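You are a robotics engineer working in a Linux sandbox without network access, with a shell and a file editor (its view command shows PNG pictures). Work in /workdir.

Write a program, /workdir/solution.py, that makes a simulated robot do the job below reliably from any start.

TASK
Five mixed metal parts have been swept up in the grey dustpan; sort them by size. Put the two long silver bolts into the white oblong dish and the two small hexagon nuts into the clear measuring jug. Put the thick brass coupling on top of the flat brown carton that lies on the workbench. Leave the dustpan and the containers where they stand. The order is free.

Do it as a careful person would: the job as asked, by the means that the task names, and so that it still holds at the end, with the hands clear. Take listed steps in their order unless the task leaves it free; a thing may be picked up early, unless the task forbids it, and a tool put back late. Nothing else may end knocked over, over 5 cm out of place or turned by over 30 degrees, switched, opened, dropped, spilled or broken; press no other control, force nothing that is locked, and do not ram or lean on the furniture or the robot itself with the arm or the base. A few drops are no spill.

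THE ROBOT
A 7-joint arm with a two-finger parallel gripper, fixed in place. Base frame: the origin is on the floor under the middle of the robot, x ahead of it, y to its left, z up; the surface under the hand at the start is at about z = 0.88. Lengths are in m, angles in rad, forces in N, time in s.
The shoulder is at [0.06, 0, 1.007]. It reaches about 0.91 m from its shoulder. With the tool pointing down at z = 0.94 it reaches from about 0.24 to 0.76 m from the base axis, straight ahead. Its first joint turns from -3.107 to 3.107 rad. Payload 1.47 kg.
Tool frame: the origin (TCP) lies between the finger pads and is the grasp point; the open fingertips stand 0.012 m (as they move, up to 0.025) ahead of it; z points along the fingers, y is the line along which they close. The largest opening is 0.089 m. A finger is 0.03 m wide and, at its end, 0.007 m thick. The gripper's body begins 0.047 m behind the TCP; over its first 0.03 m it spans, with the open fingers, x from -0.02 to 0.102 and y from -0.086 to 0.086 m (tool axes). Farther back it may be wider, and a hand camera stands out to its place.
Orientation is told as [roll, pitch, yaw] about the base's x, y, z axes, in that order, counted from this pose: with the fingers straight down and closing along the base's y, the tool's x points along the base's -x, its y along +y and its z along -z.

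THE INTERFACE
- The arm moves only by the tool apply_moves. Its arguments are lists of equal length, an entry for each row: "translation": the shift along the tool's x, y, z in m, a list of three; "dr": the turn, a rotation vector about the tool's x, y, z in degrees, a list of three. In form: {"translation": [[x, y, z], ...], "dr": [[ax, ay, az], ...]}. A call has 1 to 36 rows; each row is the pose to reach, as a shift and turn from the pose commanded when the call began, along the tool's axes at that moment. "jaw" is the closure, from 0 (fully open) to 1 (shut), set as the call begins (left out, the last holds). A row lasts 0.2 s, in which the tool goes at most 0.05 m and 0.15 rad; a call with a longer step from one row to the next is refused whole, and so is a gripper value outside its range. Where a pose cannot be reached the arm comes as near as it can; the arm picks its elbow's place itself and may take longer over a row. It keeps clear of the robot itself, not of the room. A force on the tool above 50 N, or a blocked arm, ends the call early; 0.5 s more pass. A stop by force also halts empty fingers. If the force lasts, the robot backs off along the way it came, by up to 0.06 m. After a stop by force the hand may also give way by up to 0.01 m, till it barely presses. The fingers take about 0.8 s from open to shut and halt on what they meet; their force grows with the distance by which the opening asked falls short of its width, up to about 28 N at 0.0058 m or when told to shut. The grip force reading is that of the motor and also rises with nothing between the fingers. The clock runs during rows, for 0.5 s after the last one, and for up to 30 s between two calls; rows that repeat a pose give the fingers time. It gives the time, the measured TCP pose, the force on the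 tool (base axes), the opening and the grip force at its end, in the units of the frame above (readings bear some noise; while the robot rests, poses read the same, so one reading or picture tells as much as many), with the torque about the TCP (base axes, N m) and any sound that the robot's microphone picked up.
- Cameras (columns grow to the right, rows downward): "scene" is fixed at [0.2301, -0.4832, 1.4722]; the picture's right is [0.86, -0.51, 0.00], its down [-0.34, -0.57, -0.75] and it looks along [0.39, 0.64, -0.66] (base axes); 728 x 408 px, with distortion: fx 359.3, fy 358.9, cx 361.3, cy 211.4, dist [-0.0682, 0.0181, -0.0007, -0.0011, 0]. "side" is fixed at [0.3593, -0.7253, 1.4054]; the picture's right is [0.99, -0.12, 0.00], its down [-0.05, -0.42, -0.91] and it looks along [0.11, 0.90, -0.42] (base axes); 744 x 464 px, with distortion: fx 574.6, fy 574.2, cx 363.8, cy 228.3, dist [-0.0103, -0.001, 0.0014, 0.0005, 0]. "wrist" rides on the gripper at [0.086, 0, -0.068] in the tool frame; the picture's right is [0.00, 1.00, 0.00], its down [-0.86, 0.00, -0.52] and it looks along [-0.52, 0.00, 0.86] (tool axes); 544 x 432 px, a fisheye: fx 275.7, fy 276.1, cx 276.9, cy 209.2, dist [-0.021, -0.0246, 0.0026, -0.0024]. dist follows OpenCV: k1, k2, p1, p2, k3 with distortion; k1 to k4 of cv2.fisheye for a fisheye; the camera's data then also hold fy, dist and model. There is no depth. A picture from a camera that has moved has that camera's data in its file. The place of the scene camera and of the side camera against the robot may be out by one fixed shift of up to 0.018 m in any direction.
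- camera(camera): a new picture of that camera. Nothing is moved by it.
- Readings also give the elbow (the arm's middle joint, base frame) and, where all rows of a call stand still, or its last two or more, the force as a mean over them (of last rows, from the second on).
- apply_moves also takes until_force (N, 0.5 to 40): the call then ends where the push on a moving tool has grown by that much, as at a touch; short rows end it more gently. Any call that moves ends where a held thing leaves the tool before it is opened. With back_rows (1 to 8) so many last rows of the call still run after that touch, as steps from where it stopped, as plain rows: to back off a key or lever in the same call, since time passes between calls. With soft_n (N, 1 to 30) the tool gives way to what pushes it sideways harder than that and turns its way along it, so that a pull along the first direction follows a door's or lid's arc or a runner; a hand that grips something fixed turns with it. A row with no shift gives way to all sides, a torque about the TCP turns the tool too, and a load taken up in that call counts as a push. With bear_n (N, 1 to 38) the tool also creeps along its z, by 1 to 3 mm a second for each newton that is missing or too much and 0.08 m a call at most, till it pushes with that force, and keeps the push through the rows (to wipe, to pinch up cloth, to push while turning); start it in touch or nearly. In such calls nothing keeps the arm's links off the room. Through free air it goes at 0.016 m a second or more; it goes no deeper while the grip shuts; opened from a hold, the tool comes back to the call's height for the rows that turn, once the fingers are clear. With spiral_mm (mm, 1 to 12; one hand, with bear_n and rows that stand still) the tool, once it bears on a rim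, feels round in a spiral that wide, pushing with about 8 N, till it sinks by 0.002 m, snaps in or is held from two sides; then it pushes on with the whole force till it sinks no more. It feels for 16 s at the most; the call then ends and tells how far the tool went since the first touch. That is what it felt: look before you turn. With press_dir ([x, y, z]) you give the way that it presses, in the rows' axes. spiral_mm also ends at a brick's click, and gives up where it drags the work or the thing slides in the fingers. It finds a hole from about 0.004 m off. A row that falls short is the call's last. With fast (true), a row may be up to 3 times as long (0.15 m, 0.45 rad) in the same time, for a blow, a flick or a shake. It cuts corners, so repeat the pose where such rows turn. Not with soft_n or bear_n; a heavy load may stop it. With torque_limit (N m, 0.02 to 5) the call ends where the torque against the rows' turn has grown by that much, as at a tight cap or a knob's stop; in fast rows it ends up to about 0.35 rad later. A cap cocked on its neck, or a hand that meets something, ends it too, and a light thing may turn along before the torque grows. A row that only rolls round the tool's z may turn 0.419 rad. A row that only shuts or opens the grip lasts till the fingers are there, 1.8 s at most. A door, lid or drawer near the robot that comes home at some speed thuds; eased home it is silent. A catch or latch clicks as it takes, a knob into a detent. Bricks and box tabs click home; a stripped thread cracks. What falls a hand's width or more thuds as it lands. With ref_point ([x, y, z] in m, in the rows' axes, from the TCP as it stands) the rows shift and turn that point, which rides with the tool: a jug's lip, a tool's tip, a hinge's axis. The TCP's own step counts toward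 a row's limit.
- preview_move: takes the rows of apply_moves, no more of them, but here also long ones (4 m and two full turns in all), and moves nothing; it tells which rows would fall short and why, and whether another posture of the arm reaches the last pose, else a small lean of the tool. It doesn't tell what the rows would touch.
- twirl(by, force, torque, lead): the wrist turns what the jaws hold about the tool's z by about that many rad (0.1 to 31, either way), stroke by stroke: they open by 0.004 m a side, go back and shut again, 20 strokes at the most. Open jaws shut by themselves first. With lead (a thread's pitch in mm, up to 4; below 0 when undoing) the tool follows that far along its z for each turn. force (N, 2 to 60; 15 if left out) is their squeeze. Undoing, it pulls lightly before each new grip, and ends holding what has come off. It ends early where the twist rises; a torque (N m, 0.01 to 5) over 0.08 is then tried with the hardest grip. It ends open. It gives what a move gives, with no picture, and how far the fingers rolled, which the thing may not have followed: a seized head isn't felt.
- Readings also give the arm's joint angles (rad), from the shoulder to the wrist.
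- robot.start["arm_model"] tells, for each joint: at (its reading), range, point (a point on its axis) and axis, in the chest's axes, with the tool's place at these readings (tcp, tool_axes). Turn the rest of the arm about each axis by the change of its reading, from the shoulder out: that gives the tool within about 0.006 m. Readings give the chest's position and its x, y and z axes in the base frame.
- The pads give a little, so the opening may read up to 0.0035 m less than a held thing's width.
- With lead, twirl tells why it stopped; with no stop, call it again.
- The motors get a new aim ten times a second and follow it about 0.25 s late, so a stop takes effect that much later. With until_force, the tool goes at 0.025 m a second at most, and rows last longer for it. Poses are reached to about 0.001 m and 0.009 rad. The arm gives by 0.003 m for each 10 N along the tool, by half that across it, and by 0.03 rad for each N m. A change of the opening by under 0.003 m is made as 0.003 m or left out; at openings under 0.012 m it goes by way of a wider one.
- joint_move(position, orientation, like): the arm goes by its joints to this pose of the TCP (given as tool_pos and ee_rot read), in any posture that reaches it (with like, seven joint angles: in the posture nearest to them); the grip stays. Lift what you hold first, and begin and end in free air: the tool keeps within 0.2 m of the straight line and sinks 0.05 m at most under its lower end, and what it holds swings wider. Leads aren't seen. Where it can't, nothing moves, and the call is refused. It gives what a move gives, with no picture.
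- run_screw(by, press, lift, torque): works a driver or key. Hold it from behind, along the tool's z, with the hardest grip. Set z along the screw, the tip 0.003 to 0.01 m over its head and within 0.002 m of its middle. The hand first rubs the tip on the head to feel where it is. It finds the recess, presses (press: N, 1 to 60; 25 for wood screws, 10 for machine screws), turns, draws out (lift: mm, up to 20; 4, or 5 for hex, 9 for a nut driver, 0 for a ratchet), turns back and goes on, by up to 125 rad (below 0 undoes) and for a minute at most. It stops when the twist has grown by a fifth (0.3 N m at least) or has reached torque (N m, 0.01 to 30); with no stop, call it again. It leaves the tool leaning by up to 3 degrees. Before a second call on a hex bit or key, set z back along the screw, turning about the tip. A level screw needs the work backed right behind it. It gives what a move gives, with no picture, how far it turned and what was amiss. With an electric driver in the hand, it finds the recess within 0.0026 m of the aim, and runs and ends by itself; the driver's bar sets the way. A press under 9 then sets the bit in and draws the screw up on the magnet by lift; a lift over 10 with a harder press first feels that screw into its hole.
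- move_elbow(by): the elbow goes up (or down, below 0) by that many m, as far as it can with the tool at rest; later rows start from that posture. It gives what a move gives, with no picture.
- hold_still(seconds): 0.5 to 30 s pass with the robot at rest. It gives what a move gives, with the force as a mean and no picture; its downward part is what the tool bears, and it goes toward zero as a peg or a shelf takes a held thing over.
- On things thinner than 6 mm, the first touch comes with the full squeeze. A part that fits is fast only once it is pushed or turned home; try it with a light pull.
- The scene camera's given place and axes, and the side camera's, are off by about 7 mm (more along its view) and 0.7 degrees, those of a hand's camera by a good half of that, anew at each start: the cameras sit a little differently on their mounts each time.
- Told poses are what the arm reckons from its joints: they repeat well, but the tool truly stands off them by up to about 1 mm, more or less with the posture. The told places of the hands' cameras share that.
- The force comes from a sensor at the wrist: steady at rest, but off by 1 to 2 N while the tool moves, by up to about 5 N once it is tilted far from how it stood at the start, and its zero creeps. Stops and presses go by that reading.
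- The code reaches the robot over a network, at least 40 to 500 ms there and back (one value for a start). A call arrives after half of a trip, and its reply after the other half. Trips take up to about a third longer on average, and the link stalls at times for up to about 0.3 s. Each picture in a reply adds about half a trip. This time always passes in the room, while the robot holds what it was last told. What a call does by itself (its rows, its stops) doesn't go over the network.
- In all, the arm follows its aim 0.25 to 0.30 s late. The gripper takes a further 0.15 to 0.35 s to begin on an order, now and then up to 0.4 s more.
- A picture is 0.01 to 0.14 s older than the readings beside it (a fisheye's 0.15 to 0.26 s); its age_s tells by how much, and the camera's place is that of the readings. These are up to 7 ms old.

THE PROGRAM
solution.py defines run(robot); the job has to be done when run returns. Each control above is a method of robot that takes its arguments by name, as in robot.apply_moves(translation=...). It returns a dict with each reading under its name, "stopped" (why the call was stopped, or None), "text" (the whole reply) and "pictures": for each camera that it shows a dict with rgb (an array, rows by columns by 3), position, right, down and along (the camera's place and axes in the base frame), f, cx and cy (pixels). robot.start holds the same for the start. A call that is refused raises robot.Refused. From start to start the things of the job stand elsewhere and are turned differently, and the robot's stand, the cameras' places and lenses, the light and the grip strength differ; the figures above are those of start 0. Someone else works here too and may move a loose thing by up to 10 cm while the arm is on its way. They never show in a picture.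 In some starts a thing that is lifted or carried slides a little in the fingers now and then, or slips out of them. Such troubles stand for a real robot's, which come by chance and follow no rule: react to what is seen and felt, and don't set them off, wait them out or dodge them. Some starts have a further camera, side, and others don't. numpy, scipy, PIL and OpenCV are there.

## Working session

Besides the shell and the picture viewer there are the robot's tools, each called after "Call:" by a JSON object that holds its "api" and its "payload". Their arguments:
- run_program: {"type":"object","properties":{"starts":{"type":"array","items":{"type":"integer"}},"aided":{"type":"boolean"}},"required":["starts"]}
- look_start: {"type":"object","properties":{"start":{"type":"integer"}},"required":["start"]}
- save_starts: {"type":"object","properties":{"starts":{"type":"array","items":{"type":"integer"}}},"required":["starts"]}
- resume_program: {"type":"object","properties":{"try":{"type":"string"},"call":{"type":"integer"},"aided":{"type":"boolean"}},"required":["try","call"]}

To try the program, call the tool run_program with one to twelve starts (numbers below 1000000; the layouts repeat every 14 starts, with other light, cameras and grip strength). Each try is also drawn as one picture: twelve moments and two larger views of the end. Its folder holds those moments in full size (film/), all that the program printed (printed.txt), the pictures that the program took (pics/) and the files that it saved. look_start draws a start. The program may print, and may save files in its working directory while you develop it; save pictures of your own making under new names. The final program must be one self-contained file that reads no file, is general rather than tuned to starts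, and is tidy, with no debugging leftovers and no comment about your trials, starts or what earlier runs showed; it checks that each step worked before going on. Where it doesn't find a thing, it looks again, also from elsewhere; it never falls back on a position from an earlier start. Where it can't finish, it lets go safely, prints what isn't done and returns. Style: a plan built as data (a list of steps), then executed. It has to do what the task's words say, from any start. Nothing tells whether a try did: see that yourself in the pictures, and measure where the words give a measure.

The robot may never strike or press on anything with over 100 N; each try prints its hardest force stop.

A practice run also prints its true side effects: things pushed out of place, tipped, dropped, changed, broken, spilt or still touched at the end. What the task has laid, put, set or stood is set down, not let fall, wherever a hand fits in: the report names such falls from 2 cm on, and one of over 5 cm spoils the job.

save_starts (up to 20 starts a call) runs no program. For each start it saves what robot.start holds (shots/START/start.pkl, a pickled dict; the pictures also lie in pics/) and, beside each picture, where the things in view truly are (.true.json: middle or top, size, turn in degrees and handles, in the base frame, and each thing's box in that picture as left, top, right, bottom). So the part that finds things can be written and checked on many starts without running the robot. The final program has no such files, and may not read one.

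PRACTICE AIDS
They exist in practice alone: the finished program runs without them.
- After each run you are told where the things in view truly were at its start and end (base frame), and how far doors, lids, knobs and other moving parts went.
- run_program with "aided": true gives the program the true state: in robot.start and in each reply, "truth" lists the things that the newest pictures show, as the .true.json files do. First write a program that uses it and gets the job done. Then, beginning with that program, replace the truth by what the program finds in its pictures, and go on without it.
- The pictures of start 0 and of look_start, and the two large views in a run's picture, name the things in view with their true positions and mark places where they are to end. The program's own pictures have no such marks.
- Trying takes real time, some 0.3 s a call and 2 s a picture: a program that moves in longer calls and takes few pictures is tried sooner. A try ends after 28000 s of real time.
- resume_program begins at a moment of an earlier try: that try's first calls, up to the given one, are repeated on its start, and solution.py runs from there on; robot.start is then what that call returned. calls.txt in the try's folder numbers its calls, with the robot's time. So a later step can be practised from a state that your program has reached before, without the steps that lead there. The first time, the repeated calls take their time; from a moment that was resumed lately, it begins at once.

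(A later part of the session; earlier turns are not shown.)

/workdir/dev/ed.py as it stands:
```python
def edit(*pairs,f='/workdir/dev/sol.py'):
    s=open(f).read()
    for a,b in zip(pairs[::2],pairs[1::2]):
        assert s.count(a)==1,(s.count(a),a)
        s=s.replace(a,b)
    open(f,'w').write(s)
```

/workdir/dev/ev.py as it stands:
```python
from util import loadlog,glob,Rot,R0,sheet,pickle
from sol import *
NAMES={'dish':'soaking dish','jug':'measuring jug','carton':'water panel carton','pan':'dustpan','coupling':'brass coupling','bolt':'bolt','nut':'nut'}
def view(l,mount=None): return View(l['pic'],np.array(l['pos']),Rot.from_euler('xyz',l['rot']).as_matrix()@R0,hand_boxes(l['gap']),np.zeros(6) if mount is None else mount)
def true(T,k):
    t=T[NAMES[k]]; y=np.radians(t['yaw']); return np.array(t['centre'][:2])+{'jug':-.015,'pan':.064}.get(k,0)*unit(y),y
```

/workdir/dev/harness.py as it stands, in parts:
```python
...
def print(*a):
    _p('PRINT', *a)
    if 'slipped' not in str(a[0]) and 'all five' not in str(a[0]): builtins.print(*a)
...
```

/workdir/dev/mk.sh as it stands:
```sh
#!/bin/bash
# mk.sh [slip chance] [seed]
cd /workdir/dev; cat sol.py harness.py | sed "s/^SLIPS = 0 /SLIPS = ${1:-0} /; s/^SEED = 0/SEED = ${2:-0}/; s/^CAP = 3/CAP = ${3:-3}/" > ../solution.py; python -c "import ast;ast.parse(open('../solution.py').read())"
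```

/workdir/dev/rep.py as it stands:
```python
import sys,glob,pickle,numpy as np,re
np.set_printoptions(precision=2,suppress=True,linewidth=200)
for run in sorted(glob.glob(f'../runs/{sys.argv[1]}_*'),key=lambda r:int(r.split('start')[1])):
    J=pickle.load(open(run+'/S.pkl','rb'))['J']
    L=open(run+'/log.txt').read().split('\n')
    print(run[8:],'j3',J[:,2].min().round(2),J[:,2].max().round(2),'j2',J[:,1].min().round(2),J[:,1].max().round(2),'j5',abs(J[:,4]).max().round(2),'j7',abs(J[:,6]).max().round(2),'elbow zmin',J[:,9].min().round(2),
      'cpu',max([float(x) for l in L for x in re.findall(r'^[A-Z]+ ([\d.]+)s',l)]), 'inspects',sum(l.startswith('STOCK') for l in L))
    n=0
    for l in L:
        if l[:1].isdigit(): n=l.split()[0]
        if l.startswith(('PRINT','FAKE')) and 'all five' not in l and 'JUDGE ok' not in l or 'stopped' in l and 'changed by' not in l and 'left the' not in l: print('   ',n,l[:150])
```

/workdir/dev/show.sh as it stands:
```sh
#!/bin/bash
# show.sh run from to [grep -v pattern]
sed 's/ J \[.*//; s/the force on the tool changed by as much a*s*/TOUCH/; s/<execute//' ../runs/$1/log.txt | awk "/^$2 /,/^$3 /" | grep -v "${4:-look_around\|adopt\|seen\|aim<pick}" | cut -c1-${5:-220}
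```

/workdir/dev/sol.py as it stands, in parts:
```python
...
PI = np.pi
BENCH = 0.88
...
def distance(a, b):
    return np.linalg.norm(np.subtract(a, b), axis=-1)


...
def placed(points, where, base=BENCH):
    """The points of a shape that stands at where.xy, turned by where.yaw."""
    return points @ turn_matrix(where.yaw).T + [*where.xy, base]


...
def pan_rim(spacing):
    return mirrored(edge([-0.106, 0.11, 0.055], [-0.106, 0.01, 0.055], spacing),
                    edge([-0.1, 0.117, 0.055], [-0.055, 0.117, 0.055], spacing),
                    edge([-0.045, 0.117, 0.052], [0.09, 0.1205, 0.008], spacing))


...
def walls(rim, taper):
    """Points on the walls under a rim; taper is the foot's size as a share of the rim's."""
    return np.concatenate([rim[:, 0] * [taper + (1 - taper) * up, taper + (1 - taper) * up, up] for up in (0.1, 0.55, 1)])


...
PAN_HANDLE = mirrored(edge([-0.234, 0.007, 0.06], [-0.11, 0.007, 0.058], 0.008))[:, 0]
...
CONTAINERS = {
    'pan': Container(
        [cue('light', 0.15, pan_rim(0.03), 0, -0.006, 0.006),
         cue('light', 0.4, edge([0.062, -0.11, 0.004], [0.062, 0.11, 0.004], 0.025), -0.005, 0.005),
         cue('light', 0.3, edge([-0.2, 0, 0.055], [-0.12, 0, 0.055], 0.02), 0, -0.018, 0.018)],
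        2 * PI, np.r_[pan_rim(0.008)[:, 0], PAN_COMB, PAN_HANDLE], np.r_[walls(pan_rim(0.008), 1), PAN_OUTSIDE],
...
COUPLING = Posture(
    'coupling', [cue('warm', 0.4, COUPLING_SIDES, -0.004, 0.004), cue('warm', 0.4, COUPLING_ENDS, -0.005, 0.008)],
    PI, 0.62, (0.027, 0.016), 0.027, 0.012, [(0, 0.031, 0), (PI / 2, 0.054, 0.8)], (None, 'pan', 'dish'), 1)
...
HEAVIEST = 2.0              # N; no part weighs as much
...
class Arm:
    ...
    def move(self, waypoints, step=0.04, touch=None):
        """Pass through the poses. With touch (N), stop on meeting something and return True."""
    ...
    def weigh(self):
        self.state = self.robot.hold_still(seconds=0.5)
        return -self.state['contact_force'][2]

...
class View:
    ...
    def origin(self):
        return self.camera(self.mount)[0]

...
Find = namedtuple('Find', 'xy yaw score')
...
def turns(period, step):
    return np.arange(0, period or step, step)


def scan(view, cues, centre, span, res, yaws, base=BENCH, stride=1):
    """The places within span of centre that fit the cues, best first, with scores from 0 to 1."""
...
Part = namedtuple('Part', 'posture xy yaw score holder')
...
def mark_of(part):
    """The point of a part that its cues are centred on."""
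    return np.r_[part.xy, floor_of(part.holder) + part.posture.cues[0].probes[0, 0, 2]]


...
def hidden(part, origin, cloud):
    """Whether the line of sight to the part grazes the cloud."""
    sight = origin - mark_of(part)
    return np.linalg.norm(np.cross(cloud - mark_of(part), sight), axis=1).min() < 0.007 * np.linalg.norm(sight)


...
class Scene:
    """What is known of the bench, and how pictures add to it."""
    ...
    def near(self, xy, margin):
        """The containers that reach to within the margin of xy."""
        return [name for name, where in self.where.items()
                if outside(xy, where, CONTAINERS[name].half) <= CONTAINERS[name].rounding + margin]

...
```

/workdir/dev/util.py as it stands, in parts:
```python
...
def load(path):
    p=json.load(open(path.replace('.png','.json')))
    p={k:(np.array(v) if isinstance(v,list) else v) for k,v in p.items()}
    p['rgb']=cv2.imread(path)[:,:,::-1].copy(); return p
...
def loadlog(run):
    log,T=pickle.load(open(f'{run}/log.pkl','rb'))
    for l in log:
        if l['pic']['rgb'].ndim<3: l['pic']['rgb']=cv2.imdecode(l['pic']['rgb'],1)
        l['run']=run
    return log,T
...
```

Call:
{"api": "resume_program", "payload": {"try": "023_start42", "call": 103, "aided": true}}

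```text
start 42: the program ran to its end; ended at 1414 s after 362 calls; force stops 0; side effects: pipe coupling was dropped, not set down; brass coupling was let fall 9 cm into its place; picture: runs/024_start42/film.png
truly, at the start (base frame, m): bolt middle [0.431, 0.12, 0.892], turned -90.0 degrees; soaking dish middle [0.672, 0.144, 0.922], turned -133.0 degrees; bolt middle [0.311, 0.12, 0.892], turned -90.0 degrees; nut middle [0.391, 0.07, 0.888], turned -90.0 degrees; measuring jug middle [0.571, -0.218, 0.952], turned -78.0 degrees; nut middle [0.361, 0.14, 0.888], turned -90.0 degrees; brass coupling middle [0.341, 0.07, 0.898], turned -90.0 degrees; water panel carton middle [0.502, 0.53, 0.905], turned 0.0 degrees; hose clip middle [0.271, -0.13, 0.886], turned -90.0 degrees; dustpan middle [0.371, 0.158, 0.912], turned -90.0 degrees
truly, at the end (base frame, m): bolt middle [0.618, 0.104, 0.893], turned -44.0 degrees; soaking dish middle [0.672, 0.144, 0.922], turned -133.0 degrees; bolt middle [0.665, 0.153, 0.893], turned -45.0 degrees; nut middle [0.564, -0.203, 0.888], turned -120.0 degrees; measuring jug middle [0.571, -0.218, 0.952], turned -78.0 degrees; nut middle [0.598, -0.201, 0.892], turned 168.0 degrees; brass coupling middle [0.378, 0.296, 0.893], turned -177.0 degrees; water panel carton middle [0.502, 0.53, 0.905], turned 0.0 degrees; carton flap middle [0.328, 0.53, 0.904], turned to -0.0 degrees (shut 0.0, open 170.0)
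truly, parts that move: power switch turns from 0 (shut) to 70 (open) degrees: 0 at the start, 0 to 0 on the way, 0 at the end; blower switch turns from 0 (shut) to 70 (open) degrees: 0 at the start, 0 to 0 on the way, 0 at the end; water valve lever turns from 0 (shut) to 90 (open) degrees: 0 at the start, 0 to 0 on the way, 0 at the end; tuck tongue turns from 0 (shut) to 95 (open) degrees: -0 at the start, -0 to -0 on the way, -0 at the end; carton flap turns from 0 (shut) to 170 (open) degrees: -0 at the start, -0 to -0 on the way, -0 at the end; humidity dial turns from 0 (shut) to 270 (open) degrees: 0 at the start, 0 to 0 on the way, 0 at the end
no coupling that can be taken is to be found
no coupling that can be taken is to be found
NOT DONE: coupling to the carton
WRONG brass coupling [0.378, 0.296, 0.893]
JUDGE FAIL 4
calls 356 pics 144 time 1404.3 fake 0
```

```bash
cd /workdir/dev && python rep.py 024;  ./show.sh 024_start42 1 900 'look_around\|adopt\|seen\|^[0-9]* \(PIC\|joint\|move_\)\|travel\|lower\|RELEA\|until_force.: 5\|STOCK\|jaw.: 0' 170 | head -20
```

```text
024_start42 j3 -0.96 0.8 j2 -1.15 0.58 j5 0.65 j7 2.19 elbow zmin 1.16 cpu 11.8 inspects 43
    141 PRINT no coupling that can be taken is to be found
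    348 PRINT no coupling that can be taken is to be found
    356 PRINT NOT DONE: coupling to the carton
    356 PRINT WRONG brass coupling [0.378, 0.296, 0.893]
    356 PRINT JUDGE FAIL 4
CAL [ 0.0007  0.0028  0.0006 -0.0021  0.0008  0.0003]
PRINT no coupling that can be taken is to be found
GRASP 0.0s bolt@pan[0.312 0.122] y1.60 s0.89 e1 (array([0.3117, 0.122 , 0.91  ]), array([4.29, 0.  , 0.  ]), 0.032)
GRASP 0.0s bolt@pan[0.312 0.121] y1.60 s0.87 e1 (array([0.3117, 0.1212, 0.91  ]), array([4.29, 0.  , 0.  ]), 0.032)
146 hold_ pick<attempt 0 {} [0.3121, 0.1209, 1.0099] [ 4.3 -0.   0. ]  [0.4, -0.3, 0.0] 0.0319 739.0
148 apply pick<attempt 9 {'until_force': 3} [0.3116, 0.1215, 0.9103] [ 4.29  0.   -0.  ]  [0.2, -0.3, -0.1] 0.0319 745.9
149 apply pick<attempt 1 {'jaw': 1.0} [0.312, 0.1214, 0.9108] [ 4.29 -0.    0.  ]  [0.3, -0.4, 0.4] 0.0097 747.8
150 apply pick<attempt 4 {} [0.3119, 0.1216, 0.9314] [ 4.29 -0.01 -0.  ]  [0.1, 0.2, -0.1] 0.0097 749.7
151 hold_ pick<attempt 0 {} [0.3119, 0.1216, 0.9312] [ 4.29 -0.01 -0.  ]  [0.1, -0.4, -0.5] 0.0097 751.1
GRASP 0.0s bolt@pan[0.432 0.122] y1.68 s0.83 e1 (array([0.432 , 0.1218, 0.91  ]), array([4.51, 0.  , 0.  ]), 0.032)
GRASP 0.0s bolt@pan[0.432 0.121] y1.60 s0.90 e0 (array([0.4319, 0.121 , 0.91  ]), array([4.43, 0.  , 0.  ]), 0.032)
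165 hold_ pick<attempt 0 {} [0.4319, 0.1212, 1.0098] [4.43 0.   0.  ]  [0.3, 0.0, 0.3] 0.0325 791.8
167 apply pick<attempt 9 {'until_force': 3} [0.4321, 0.121, 0.9096] [ 4.43 -0.01 -0.  ]  [0.2, -0.1, 0.1] 0.0325 798.6
168 apply pick<attempt 1 {'jaw': 1.0} [0.4322, 0.1209, 0.9101] [ 4.43 -0.   -0.  ]  [0.0, -0.4, 0.2] 0.0097 800.5
169 apply pick<attempt 4 {} [0.4318, 0.1209, 0.9314] [ 4.43 -0.   -0.  ]  [0.0, -0.2, -0.6] 0.0097 802.3
170 hold_ pick<attempt 0 {} [0.4319, 0.121, 0.9313] [ 4.43 -0.   -0.  ]  [0.1, -0.4, -0.3] 0.0097 803.9
GRASP 0.0s nut@pan[0.361 0.141] y0.00 s0.98 e1 (array([0.3611, 0.1414, 0.91  ]), array([3.23, 0.  , 0.  ]), 0.038)
GRASP 0.0s nut@pan[0.362 0.141] y0.00 s0.97 e1 (array([0.3623, 0.1405, 0.91  ]), array([3.23, 0.  , 0.  ]), 0.038)
184 hold_ pick<attempt 0 {} [0.3625, 0.1413, 1.0103] [ 3.23 -0.    0.  ]  [-0.1, -0.3, -0.2] 0.0384 845.1
186 apply pick<attempt 9 {'until_force': 3} [0.3619, 0.1399, 0.9095] [ 3.23  0.   -0.  ]  [0.1, -0.2, 0.1] 0.0384 852.1
```

```bash
cd /workdir/dev && awk '/^[0-9]+ /{n=$1} /^  seen/{print n, $0}' ../runs/024_start42/log.txt | grep -o "^[0-9]* \|coupling[E]*@None[^;]*" | tr '\n' ' ' | sed 's/\([0-9]* \)\{2,\}coupling/\ncoupling/g' | cut -c1-80 | head -30; echo; awk '/^[0-9]+ /{n=$1} /^  seen/{print n, $0}' ../runs/023_start47/log.txt | tr ';' '\n' | grep "nutE*@None\[ 0.5[789][0-9]* *-0.3[789]" | head
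```

```text
coupling@None[0.374 0.298] y0.00 s0.63 e
coupling@None[0.386 0.293] y0.00 s0.77 e
coupling@None[0.386 0.293] y0.00 s0.80 e
coupling@None[ 0.61  -0.397] y1.04 s0.74 e
coupling@None[0.366 0.301] y0.00 s0.81 e
coupling@None[0.386 0.293] y0.00 s0.75 e
coupling@None[0.386 0.293] y0.00 s0.80 e
coupling@None[ 0.61  -0.397] y1.04 s0.74 e731 297  303  303  303  309  309  309 

 nutE@None[ 0.588 -0.382] y0.00 s0.94 e1
238   seen 0.8s nutE@None[ 0.588 -0.38 ] y0.00 s0.95 e2
 nutE@None[ 0.589 -0.382] y0.00 s0.95 e2
 nutE@None[ 0.588 -0.379] y0.00 s0.96 e3
```

```bash
cd /workdir/dev && ./show.sh 023_start42 143 154 'adopt\|seen' 150
```

```text
143 PIC 42 snap<look<look_around
144 apply travel<look<look_around 16 {} [0.5148, 0.1696, 1.1105] [ 1.57  0.15 -0.  ]  [0.4, 0.0, -0.2] 0.0 401.2
145 PIC 43 snap<look<look_around
STOCK 3.8s nut@pan[0.364 0.139] y0.00 s0.97 e2; nut@pan[0.393 0.069] y0.00 s0.96 e2; bolt@pan[0.433 0.121] y1.60 s0.87 e1; bolt@pan[0.312 0.121] y1.52
146 apply travel<look<look_around 12 {} [0.2643, 0.2368, 1.1102] [1.57 0.   0.  ]  [0.3, -0.1, -0.7] 0.0 409.2
147 PIC 44 snap<look<look_around
148 apply travel<look<look_around 16 {} [0.2655, 0.2374, 1.1099] [ 3.14 -0.    0.  ]  [0.2, 0.0, -0.3] 0.0 414.2
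149 PIC 45 snap<look<look_around
150 apply travel<look<look_around 16 {} [0.2658, 0.2371, 1.1098] [ 4.72  0.   -0.  ]  [0.1, -0.2, -0.2] 0.0 419.2
151 PIC 46 snap<look<look_around
STOCK 3.0s coupling@None[0.378 0.296] y0.00 s0.79 e0; nut@pan[0.361 0.142] y0.00 s0.97 e2; nut@pan[0.393 0.069] y0.00 s0.96 e2; bolt@pan[0.312 0.121] 
GRASP 0.1s coupling@None[0.378 0.296] y0.00 s0.79 e0 (array([0.3933, 0.2964, 0.9099]), array([ 2.41, -0.37,  0.33]), 0.051)
152 apply pick<attempt 1 {'jaw': 0.43} [0.2658, 0.237, 1.1098] [ 4.72  0.   -0.  ]  [0.3, -0.1, -0.2] 0.0507 424.9
153 apply travel<hover<pick 27 {} [0.4413, 0.2966, 0.9984] [ 2.48 -0.4   0.3 ]  [0.0, -0.5, 0.3] 0.0507 431.4
154 PIC 47 snap<hover<pick
```

Call:
{"api": "resume_program", "payload": {"try": "023_start42", "call": 150, "aided": true}}

```text
start 42: the program ran to its end; ended at 1542 s after 355 calls; force stops 0; side effects: pipe coupling was dropped, not set down; brass coupling was let fall 9 cm into its place; picture: runs/025_start42/film.png
truly, at the start (base frame, m): bolt middle [0.431, 0.12, 0.892], turned -90.0 degrees; soaking dish middle [0.672, 0.144, 0.922], turned -133.0 degrees; bolt middle [0.311, 0.12, 0.892], turned -90.0 degrees; nut middle [0.391, 0.07, 0.888], turned -90.0 degrees; measuring jug middle [0.571, -0.218, 0.952], turned -78.0 degrees; nut middle [0.361, 0.14, 0.888], turned -90.0 degrees; brass coupling middle [0.341, 0.07, 0.898], turned -90.0 degrees; water panel carton middle [0.502, 0.53, 0.905], turned 0.0 degrees; hose clip middle [0.271, -0.13, 0.886], turned -90.0 degrees; dustpan middle [0.371, 0.158, 0.912], turned -90.0 degrees
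truly, at the end (base frame, m): bolt middle [0.665, 0.156, 0.893], turned -44.0 degrees; soaking dish middle [0.672, 0.144, 0.922], turned -133.0 degrees; bolt middle [0.632, 0.12, 0.893], turned -43.0 degrees; nut middle [0.567, -0.204, 0.888], turned -114.0 degrees; measuring jug middle [0.571, -0.218, 0.952], turned -78.0 degrees; nut middle [0.565, -0.187, 0.888], turned -173.0 degrees; brass coupling middle [0.378, 0.296, 0.893], turned -177.0 degrees; water panel carton middle [0.502, 0.53, 0.905], turned 0.0 degrees; carton flap middle [0.328, 0.53, 0.904], turned to -0.0 degrees (shut 0.0, open 170.0)
truly, parts that move: carton flap turns from 0 (shut) to 170 (open) degrees: -0 at the start, -0 to -0 on the way, -0 at the end; power switch turns from 0 (shut) to 70 (open) degrees: 0 at the start, 0 to 0 on the way, 0 at the end; blower switch turns from 0 (shut) to 70 (open) degrees: 0 at the start, 0 to 0 on the way, 0 at the end; water valve lever turns from 0 (shut) to 90 (open) degrees: 0 at the start, 0 to 0 on the way, 0 at the end; humidity dial turns from 0 (shut) to 270 (open) degrees: 0 at the start, 0 to 0 on the way, 0 at the end; tuck tongue turns from 0 (shut) to 95 (open) degrees: -0 at the start, -0 to -0 on the way, -0 at the end
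no coupling that can be taken is to be found
no coupling that can be taken is to be found
NOT DONE: coupling to the carton
WRONG brass coupling [0.378, 0.296, 0.893]
JUDGE FAIL 4
calls 349 pics 138 time 1532.3 fake 0
```

```bash
cd /workdir/dev && python rep.py 025;  ./show.sh 025_start42 1 900 'look_around\|adopt\|seen\|^[0-9]* \(PIC\|joint\|move_\)\|travel\|lower\|RELEA\|until_force.: 5\|STOCK\|jaw.: 0' 170 | head -14
```

```text
025_start42 j3 -1.08 1.22 j2 -1.37 0.62 j5 0.78 j7 2.17 elbow zmin 1.11 cpu 12.2 inspects 41
    135 PRINT no coupling that can be taken is to be found
    339 PRINT no coupling that can be taken is to be found
    349 PRINT NOT DONE: coupling to the carton
    349 PRINT WRONG brass coupling [0.378, 0.296, 0.893]
    349 PRINT JUDGE FAIL 4
CAL [ 0.0006  0.0028  0.0006 -0.0031  0.0008  0.0003]
PRINT no coupling that can be taken is to be found
GRASP 0.0s bolt@pan[0.433 0.12 ] y1.60 s0.91 e1 (array([0.4325, 0.1204, 0.91  ]), array([4.43, 0.  , 0.  ]), 0.032)
GRASP 0.0s bolt@pan[0.432 0.121] y1.60 s0.90 e1 (array([0.4315, 0.1207, 0.91  ]), array([4.43, 0.  , 0.  ]), 0.032)
140 hold_ pick<attempt 0 {} [0.4311, 0.1207, 1.0102] [ 4.43  0.   -0.  ]  [0.2, -0.2, -0.1] 0.0319 887.1
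142 apply pick<attempt 8 {'until_force': 3} [0.4311, 0.1207, 0.9107] [ 4.43  0.   -0.  ]  [0.1, -0.3, 0.1] 0.0319 893.9
143 apply pick<attempt 1 {'jaw': 1.0} [0.4312, 0.1205, 0.9108] [ 4.43  0.   -0.  ]  [0.2, -0.1, 0.0] 0.0097 895.8
144 apply pick<attempt 4 {} [0.4314, 0.1205, 0.9323] [ 4.43 -0.    0.  ]  [0.1, 0.0, -0.3] 0.0097 897.6
145 hold_ pick<attempt 0 {} [0.4313, 0.1205, 0.932] [ 4.43 -0.01  0.  ]  [-0.1, 0.0, -0.6] 0.0097 899.1
GRASP 0.0s bolt@pan[0.312 0.121] y1.68 s0.85 e1 (array([0.3124, 0.121 , 0.91  ]), array([4.37, 0.  , 0.  ]), 0.032)
GRASP 0.0s bolt@pan[0.312 0.12 ] y1.60 s0.86 e2 (array([0.3124, 0.1202, 0.91  ]), array([4.3, 0. , 0. ]), 0.032)
159 hold_ pick<attempt 0 {} [0.3131, 0.1199, 1.0106] [ 4.3  0.  -0. ]  [0.1, -0.4, 0.2] 0.0325 939.4
161 apply pick<attempt 9 {'until_force': 3} [0.3127, 0.1207, 0.9099] [ 4.3 -0.   0. ]  [0.1, 0.0, 0.1] 0.0325 946.5
162 apply pick<attempt 1 {'jaw': 1.0} [0.3123, 0.1202, 0.9104] [ 4.3 -0.   0. ]  [0.0, -0.1, 0.2] 0.0097 948.4
```

```bash
cd /workdir/dev && awk '/^[0-9]+ /{n=$1} /^  seen/{split($0,a,";"); for(i in a) if (a[i] ~ /coupling/) print n, a[i]}' ../runs/025_start42/log.txt | head -12; grep -c . ../runs/025_start42/log.txt
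```

```text
50   seen 1.2s coupling@None[0.384 0.293] y0.00 s0.86 e7
50   seen 1.2s coupling@None[0.386 0.293] y2.80 s0.65 e8
83   seen 1.3s coupling@None[ 0.61  -0.397] y1.04 s0.75 e730
89   seen 3.2s coupling@None[0.368 0.3  ] y0.00 s0.67 e11
123   seen 4.1s coupling@None[0.387 0.295] y0.00 s0.63 e9
223   seen 3.3s coupling@None[0.376 0.296] y0.00 s0.66 e2
254   seen 1.1s coupling@None[0.384 0.293] y0.00 s0.87 e6
287   seen 1.0s coupling@None[ 0.61  -0.396] y1.04 s0.74 e730
588
```

```bash
cd /workdir/dev && cat > t17.py <<'EOF'
from ev import *
run='../runs/025_start42'; log,T=loadlog(run); m=pickle.load(open(run+'/S.pkl','rb'))['mount']
c=np.array([.378,.296]); xy,y=true(T,'pan'); pan=Find(xy,y,1); scr=placed(CONTAINERS['pan'].edges,pan)
for l in log[:60]:
    if distance(l['pos'][:2],c)<.2 and l['pos'][2]<1.2:
        v=view(l,m); f=scan(v,COUPLING.cues,c,.04,.001,turns(PI,.08),BENCH)
        if f: p=Part(COUPLING,*f[0],None); print(l['n'],np.round(l['pos'][:2],2),np.round(v.origin[:2],2),np.round(f[0].xy,3),round(f[0].yaw,2),round(float(f[0].score),2),hidden(p,v.origin,scr))
EOF
python t17.py
```

```text
10 [0.37 0.1 ] [0.45 0.13] [0.389 0.285] 1.68 0.45 False
13 [0.37 0.1 ] [0.4  0.02] [0.377 0.284] 0.4 0.5 True
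15 [0.27 0.24] [0.33 0.18] [0.376 0.296] 0.0 0.66 True
17 [0.27 0.24] [0.32 0.3 ] [0.38  0.296] 0.08 0.79 True
19 [0.27 0.24] [0.2  0.29] [0.354 0.295] 0.0 0.44 False
21 [0.38 0.37] [0.32 0.42] [0.382 0.296] 0.08 0.77 True
23 [0.38 0.37] [0.43 0.43] [0.372 0.297] 0.0 0.45 True
25 [0.38 0.37] [0.44 0.31] [0.391 0.311] 1.6 0.45 False
29 [0.21 0.4 ] [0.24 0.48] [0.373 0.301] 0.16 0.54 False
40 [0.43 0.2 ] [0.47 0.13] [0.389 0.305] 1.68 0.55 False
42 [0.43 0.21] [0.51 0.25] [0.392 0.295] 0.0 0.47 False
44 [0.43 0.2 ] [0.39 0.28] [0.374 0.296] 0.0 0.76 True
87 [0.25 0.45] [0.28 0.51] [0.381 0.3  ] 0.0 0.68 True
119 [0.47 0.25] [0.51 0.17] [0.394 0.294] 0.0 0.5 False
121 [0.48 0.25] [0.54 0.29] [0.387 0.295] 0.08 0.66 False
123 [0.48 0.25] [0.43 0.32] [0.373 0.295] 0.0 0.61 True
```

```bash
cd /workdir/dev && nproc && cat > t18.py <<'EOF'
from ev import *
from multiprocessing import Pool
def job(run):
    log,T=loadlog(run); m=pickle.load(open(run+'/S.pkl','rb')).get('mount'); out=[]
    if not all(NAMES[k] in T for k in ('pan','dish','jug','carton')): return out
    S=Scene(); S.where={k:Find(*true(T,k),1) for k in CONTAINERS}
    scr=np.concatenate([placed(CONTAINERS[n].edges,w) for n,w in S.where.items()])
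    for l in log[:70]:
        if not 1.05<l['pos'][2]<1.2: continue
        v=view(l,m); tc=[t['centre'][:2] for t in l['truth'] if t['name']=='brass coupling']
        for f in scan(v,COUPLING.cues,np.array(l['pos'][:2]),.19,.001,turns(PI,.16),BENCH+.003):
            if f.score<.62: break
            p=Part(COUPLING,*f,next(iter(S.near(f.xy,0)),None))
            if p.holder in COUPLING.holders: out.append((run[8:],l['n'],np.round(f.xy,3).tolist(),round(float(f.score),2),p.holder,bool(hidden(p,v.origin,scr)),round(min([distance(t,f.xy) for t in tc]+[1]),3)))
    return out
if __name__=='__main__':
    R=sum(Pool(4).map(job,sorted(glob.glob('../runs/023_*')+glob.glob('../runs/014_*')+glob.glob('../runs/011_*'))),[])
    print(len(R),'true',sum(r[6]<.02 for r in R),'true hidden',sum(r[6]<.02 and r[5] for r in R))
    print('false visible',[r for r in R if r[6]>=.02 and not r[5]][:25]); print('false hidden',[r for r in R if r[6]>=.02 and r[5]][:25])
EOF
time python t18.py
```

```text
2
370 true 301 true hidden 18
false visible [('011_start10', 95, [0.597, -0.473], 0.79, None, False, np.float64(0.849)), ('011_start10', 95, [0.606, -0.442], 0.72, None, False, np.float64(0.819)), ('011_start10', 101, [0.599, -0.473], 0.75, None, False, np.float64(0.849)), ('011_start10', 101, [0.612, -0.441], 0.72, None, False, np.float64(0.818)), ('011_start5', 70, [0.606, -0.457], 0.7, None, False, np.float64(0.592)), ('011_start5', 70, [0.615, -0.451], 0.68, None, False, np.float64(0.588)), ('011_start5', 70, [0.602, -0.436], 0.63, None, False, np.float64(0.571)), ('011_start5', 74, [0.611, -0.408], 0.79, None, False, np.float64(0.545)), ('011_start5', 74, [0.627, -0.448], 0.79, None, False, np.float64(0.586)), ('011_start5', 74, [0.617, -0.474], 0.68, None, False, np.float64(0.611)), ('011_start5',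 74, [0.619, -0.43], 0.68, None, False, np.float64(0.568)), ('011_start8', 120, [0.557, -0.414], 0.77, None, False, np.float64(0.729)), ('011_start8', 120, [0.575, -0.386], 0.64, None, False, np.float64(0.705)), ('011_start8', 124, [0.562, -0.401], 0.79, None, False, np.float64(0.717)), ('011_start8', 134, [0.574, -0.365], 0.78, None, False, np.float64(0.685)), ('011_start8', 140, [0.57, -0.377], 0.82, None, False, np.float64(0.696)), ('011_start8', 140, [0.562, -0.418], 0.71, None, False, np.float64(0.734)), ('011_start8', 140, [0.568, -0.403], 0.69, None, False, np.float64(0.721)), ('011_start8', 140, [0.566, -0.448], 0.65, None, False, np.float64(0.764)), ('011_start8', 140, [0.574, -0.434], 0.64, None, False, np.float64(0.752)), ('011_start8', 152, [0.558, -0.408], 0.68, None, False, np.float64(0.723)), ('011_start8', 152, [0.573, -0.387], 0.67, None, False, np.float64(0.705)), ('011_start8', 154, [0.562, -0.391], 0.69, None, False, np.float64(0.707)), ('011_start8', 156, [0.564, -0.399], 0.8, None, False, np.float64(0.715)), ('011_start8', 165, [0.575, -0.363], 0.76, None, False, np.float64(0.682))]
false hidden [('011_start8', 134, [0.568, -0.389], 0.66, None, True, np.float64(0.707)), ('011_start8', 134, [0.57, -0.402], 0.63, None, True, np.float64(0.72)), ('011_start8', 165, [0.564, -0.399], 0.82, None, True, np.float64(0.715)), ('014_start14', 88, [0.424, 0.157], 0.77, 'pan', True, np.float64(0.02)), ('023_start47', 189, [0.612, -0.438], 0.63, None, True, np.float64(0.933))]
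real	1m39.900s
user	3m6.645s
sys	0m10.321s
```

```bash
cd /workdir/dev && grep -h "^STOCK" ../runs/01[1-9]_*/log.txt ../runs/02*/log.txt | tr ';' '\n' | sed 's/^STOCK [0-9.]*s//' | awk '{e=$NF; sub("e","",e); if (e+0>25 && $1 !~ /hose/) print $0}' | sed 's/ s0.*//' | sort | uniq -c | sort -rn | head -20; grep -c "" /dev/null; cat > p9.py <<'EOF'
from ed import edit
edit("""            arm.move(lift, 0.01)
            if arm.weigh() - tare < HEAVIEST:
""","""            if not arm.move(lift, 0.005, touch=8) and arm.weigh() - tare < HEAVIEST:
""",
"arm.move([*lift[::-1], low], 0.005, touch=8)","arm.move([lift[0], low], 0.005, touch=8)",
'''    """Whether the line of sight to the part grazes the cloud."""
    sight = origin - mark_of(part)
    return np.linalg.norm(np.cross(cloud - mark_of(part), sight), axis=1).min() < 0.007 * np.linalg.norm(sight)
''','''    """Whether the line of sight grazes the cloud, whose edges can pass for a part unless that is of brass."""
    sight = origin - mark_of(part)
    gap = np.linalg.norm(np.cross(cloud - mark_of(part), sight), axis=1).min() / np.linalg.norm(sight)
    return gap < 0.007 and part.posture is not COUPLING
''')
EOF
python p9.py && ./mk.sh 0 0 3
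```

```text
     23  bolt@None[0.059 0.65 ] y0.80
     22  bolt@None[0.682 0.181] y2.08
     20  nutE@None[0.1   0.746] y0.00
     20  bolt@None[0.682 0.182] y2.08
     18  nut@None[0.519 0.116] y0.00
     14  nutE@None[0.355 0.305] y0.00
     13  nut@None[0.52  0.111] y0.00
      5  nutE@jug[ 0.505 -0.336] y0.00
      4  nutE@jug[ 0.405 -0.385] y0.00
      4  nut@None[0.52  0.112] y0.00
      3  nutE@pan[0.502 0.112] y0.00
      3  nutE@None[0.355 0.297] y0.00
      3  nutE@None[0.354 0.297] y0.00
      3  nutE@None[ 0.472 -0.123] y0.00
      3  nut@None[0.52  0.115] y0.00
      3  nut@None[0.52  0.113] y0.00
      2  nutE@None[0.382 0.297] y0.00
      2  nutE@None[0.38  0.295] y0.00
      2  nut@None[0.518 0.113] y0.00
      2  nut@None[0.411 0.458] y0.00
0
```

Call:
{"api": "resume_program", "payload": {"try": "023_start42", "call": 150, "aided": true}}

```text
start 42: the program ran to its end; ended at 1105 s after 237 calls; force stops 0; side effects: none; picture: runs/026_start42/film.png
truly, at the start (base frame, m): bolt middle [0.431, 0.12, 0.892], turned -90.0 degrees; soaking dish middle [0.672, 0.144, 0.922], turned -133.0 degrees; bolt middle [0.311, 0.12, 0.892], turned -90.0 degrees; nut middle [0.391, 0.07, 0.888], turned -90.0 degrees; measuring jug middle [0.571, -0.218, 0.952], turned -78.0 degrees; nut middle [0.361, 0.14, 0.888], turned -90.0 degrees; brass coupling middle [0.341, 0.07, 0.898], turned -90.0 degrees; water panel carton middle [0.502, 0.53, 0.905], turned 0.0 degrees; hose clip middle [0.271, -0.13, 0.886], turned -90.0 degrees; dustpan middle [0.371, 0.158, 0.912], turned -90.0 degrees
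truly, at the end (base frame, m): bolt middle [0.633, 0.121, 0.893], turned -45.0 degrees; soaking dish middle [0.672, 0.144, 0.922], turned -133.0 degrees; bolt middle [0.663, 0.155, 0.893], turned -44.0 degrees; nut middle [0.579, -0.203, 0.892], turned -152.0 degrees; measuring jug middle [0.571, -0.218, 0.952], turned -78.0 degrees; nut middle [0.565, -0.203, 0.888], turned -104.0 degrees; brass coupling middle [0.462, 0.5, 0.943], turned -174.0 degrees; water panel carton middle [0.502, 0.53, 0.905], turned 0.0 degrees; carton flap middle [0.328, 0.53, 0.904], turned to -0.0 degrees (shut 0.0, open 170.0)
truly, parts that move: tuck tongue turns from 0 (shut) to 95 (open) degrees: -0 at the start, -0 to -0 on the way, -0 at the end; carton flap turns from 0 (shut) to 170 (open) degrees: -0 at the start, -0 to -0 on the way, -0 at the end; power switch turns from 0 (shut) to 70 (open) degrees: 0 at the start, 0 to 0 on the way, 0 at the end; blower switch turns from 0 (shut) to 70 (open) degrees: 0 at the start, 0 to 0 on the way, 0 at the end; water valve lever turns from 0 (shut) to 90 (open) degrees: 0 at the start, 0 to 0 on the way, 0 at the end; humidity dial turns from 0 (shut) to 270 (open) degrees: 0 at the start, 0 to 0 on the way, 0 at the end
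coupling: the fingers did not close on the coupling alone
coupling: the fingers did not close on the coupling alone
coupling: the hand finds no room around the coupling
coupling: the fingers did not close on the coupling alone
coupling: the fingers did not close on the coupling alone
coupling: the hand finds no room around the coupling
JUDGE ok
calls 231 pics 61 time 1093.8 fake 0
```

```bash
cd /workdir/dev && python rep.py 026;  ./show.sh 026_start42 1 900 'look_around\|adopt\|seen\|^[0-9]* \(PIC\|joint\|move_\)\|travel\|lower\|RELEA\|until_force.: 5\|STOCK\|jaw.: 0' 170 | head -14
```

```text
026_start42 j3 -1.08 0.59 j2 -0.8 0.71 j5 0.52 j7 2.48 elbow zmin 1.2 cpu 11.7 inspects 13
    32 PRINT coupling: the fingers did not close on the coupling alone
    56 PRINT coupling: the fingers did not close on the coupling alone
    69 PRINT coupling: the hand finds no room around the coupling
    86 PRINT coupling: the fingers did not close on the coupling alone
    109 PRINT coupling: the fingers did not close on the coupling alone
    122 PRINT coupling: the hand finds no room around the coupling
CAL [ 0.0009  0.0028  0.0006 -0.003   0.0007  0.0002]
GRASP 0.2s coupling@None[0.378 0.296] y0.08 s0.79 e1 (array([0.3994, 0.2973, 0.9099]), array([ 2.5, -0.4,  0.3]), 0.051)
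GRASP 0.1s coupling@None[0.38  0.296] y0.00 s0.73 e2 (array([0.3957, 0.2963, 0.9099]), array([ 2.42, -0.37,  0.33]), 0.051)
25 hold_ pick<attempt 0 {} [0.4437, 0.296, 0.9978] [ 2.49 -0.4   0.31]  [-0.7, 0.3, 0.1] 0.0507 493.5
27 apply pick<attempt 9 {'until_force': 3} [0.3957, 0.2968, 0.9099] [ 2.41 -0.37  0.33]  [-0.5, 0.0, -0.1] 0.0507 500.5
28 apply pick<attempt 1 {'jaw': 1.0} [0.396, 0.2968, 0.9101] [ 2.41 -0.37  0.33]  [-0.4, 0.1, 0.2] 0.0315 502.4
29 apply pick<attempt 10 {'until_force': 8} [0.4246, 0.2964, 0.9281] [ 2.45 -0.38  0.31]  [-0.4, 0.0, -2.4] 0.0315 505.5
30 hold_ pick<attempt 0 {} [0.4246, 0.2964, 0.9284] [ 2.46 -0.38  0.31]  [-0.5, -0.1, -2.3] 0.0315 507.0
31 apply pick<attempt 9 {'until_force': 8} [0.3961, 0.2974, 0.9107] [ 2.41 -0.37  0.33]  [0.0, 0.2, 0.1] 0.0315 509.9
PRINT coupling: the fingers did not close on the coupling alone
GRASP 0.4s coupling@None[0.376 0.298] y0.00 s0.80 e1 (array([0.3913, 0.2976, 0.9099]), array([ 2.41, -0.37,  0.33]), 0.051)
GRASP 0.4s coupling@None[0.381 0.296] y0.08 s0.79 e4 (array([0.3963, 0.2968, 0.9099]), array([ 2.5, -0.4,  0.3]), 0.051)
49 hold_ pick<attempt 0 {} [0.4438, 0.3013, 0.9978] [ 2.55 -0.43  0.27]  [-0.7, 0.4, 0.1] 0.0511 562.1
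51 apply pick<attempt 9 {'until_force': 3} [0.3958, 0.2965, 0.91] [ 2.5 -0.4  0.3]  [-0.7, 0.3, -0.1] 0.0511 569.2
```

```bash
cd /workdir/dev && for p in 'bolt@None\[0.059 0.65' 'bolt@None\[0.682 0.18' 'nutE@None\[0.1   0.746' 'nutE@jug\[ 0.505 -0.336' 'nutE@jug\[ 0.405 -0.385' 'coupling@None\[ 0.[56][0-9]* *-0.[34]'; do echo "$p"; grep -l "^STOCK.*$p" ../runs/0*/log.txt; done; python - <<'EOF'
from ed import edit
edit("PAN_OUTSIDE = np.r_[walls(pan_rim(0.008), 1) * [1.04, 1.03, 1], PAN_HANDLE * [1, 1.8, 1]]",
"PAN_OUTSIDE = np.r_[walls(pan_rim(0.008), 1) * [1.04, 1.03, 1], PAN_HANDLE * [1, 1.8, 1], PAN_HANDLE * [1, 1.5, 0.68]]",
"cloud[:, 2] > point[2] + 0.01]","cloud[:, 2] > point[2] + 0.005]")
EOF
```

```text
bolt@None\[0.059 0.65
../runs/014_start20/log.txt
bolt@None\[0.682 0.18
../runs/023_start45/log.txt
nutE@None\[0.1   0.746
../runs/023_start45/log.txt
nutE@jug\[ 0.505 -0.336
../runs/014_start19/log.txt
nutE@jug\[ 0.405 -0.385
../runs/018_start18/log.txt
../runs/023_start46/log.txt
coupling@None\[ 0.[56][0-9]* *-0.[34]
```

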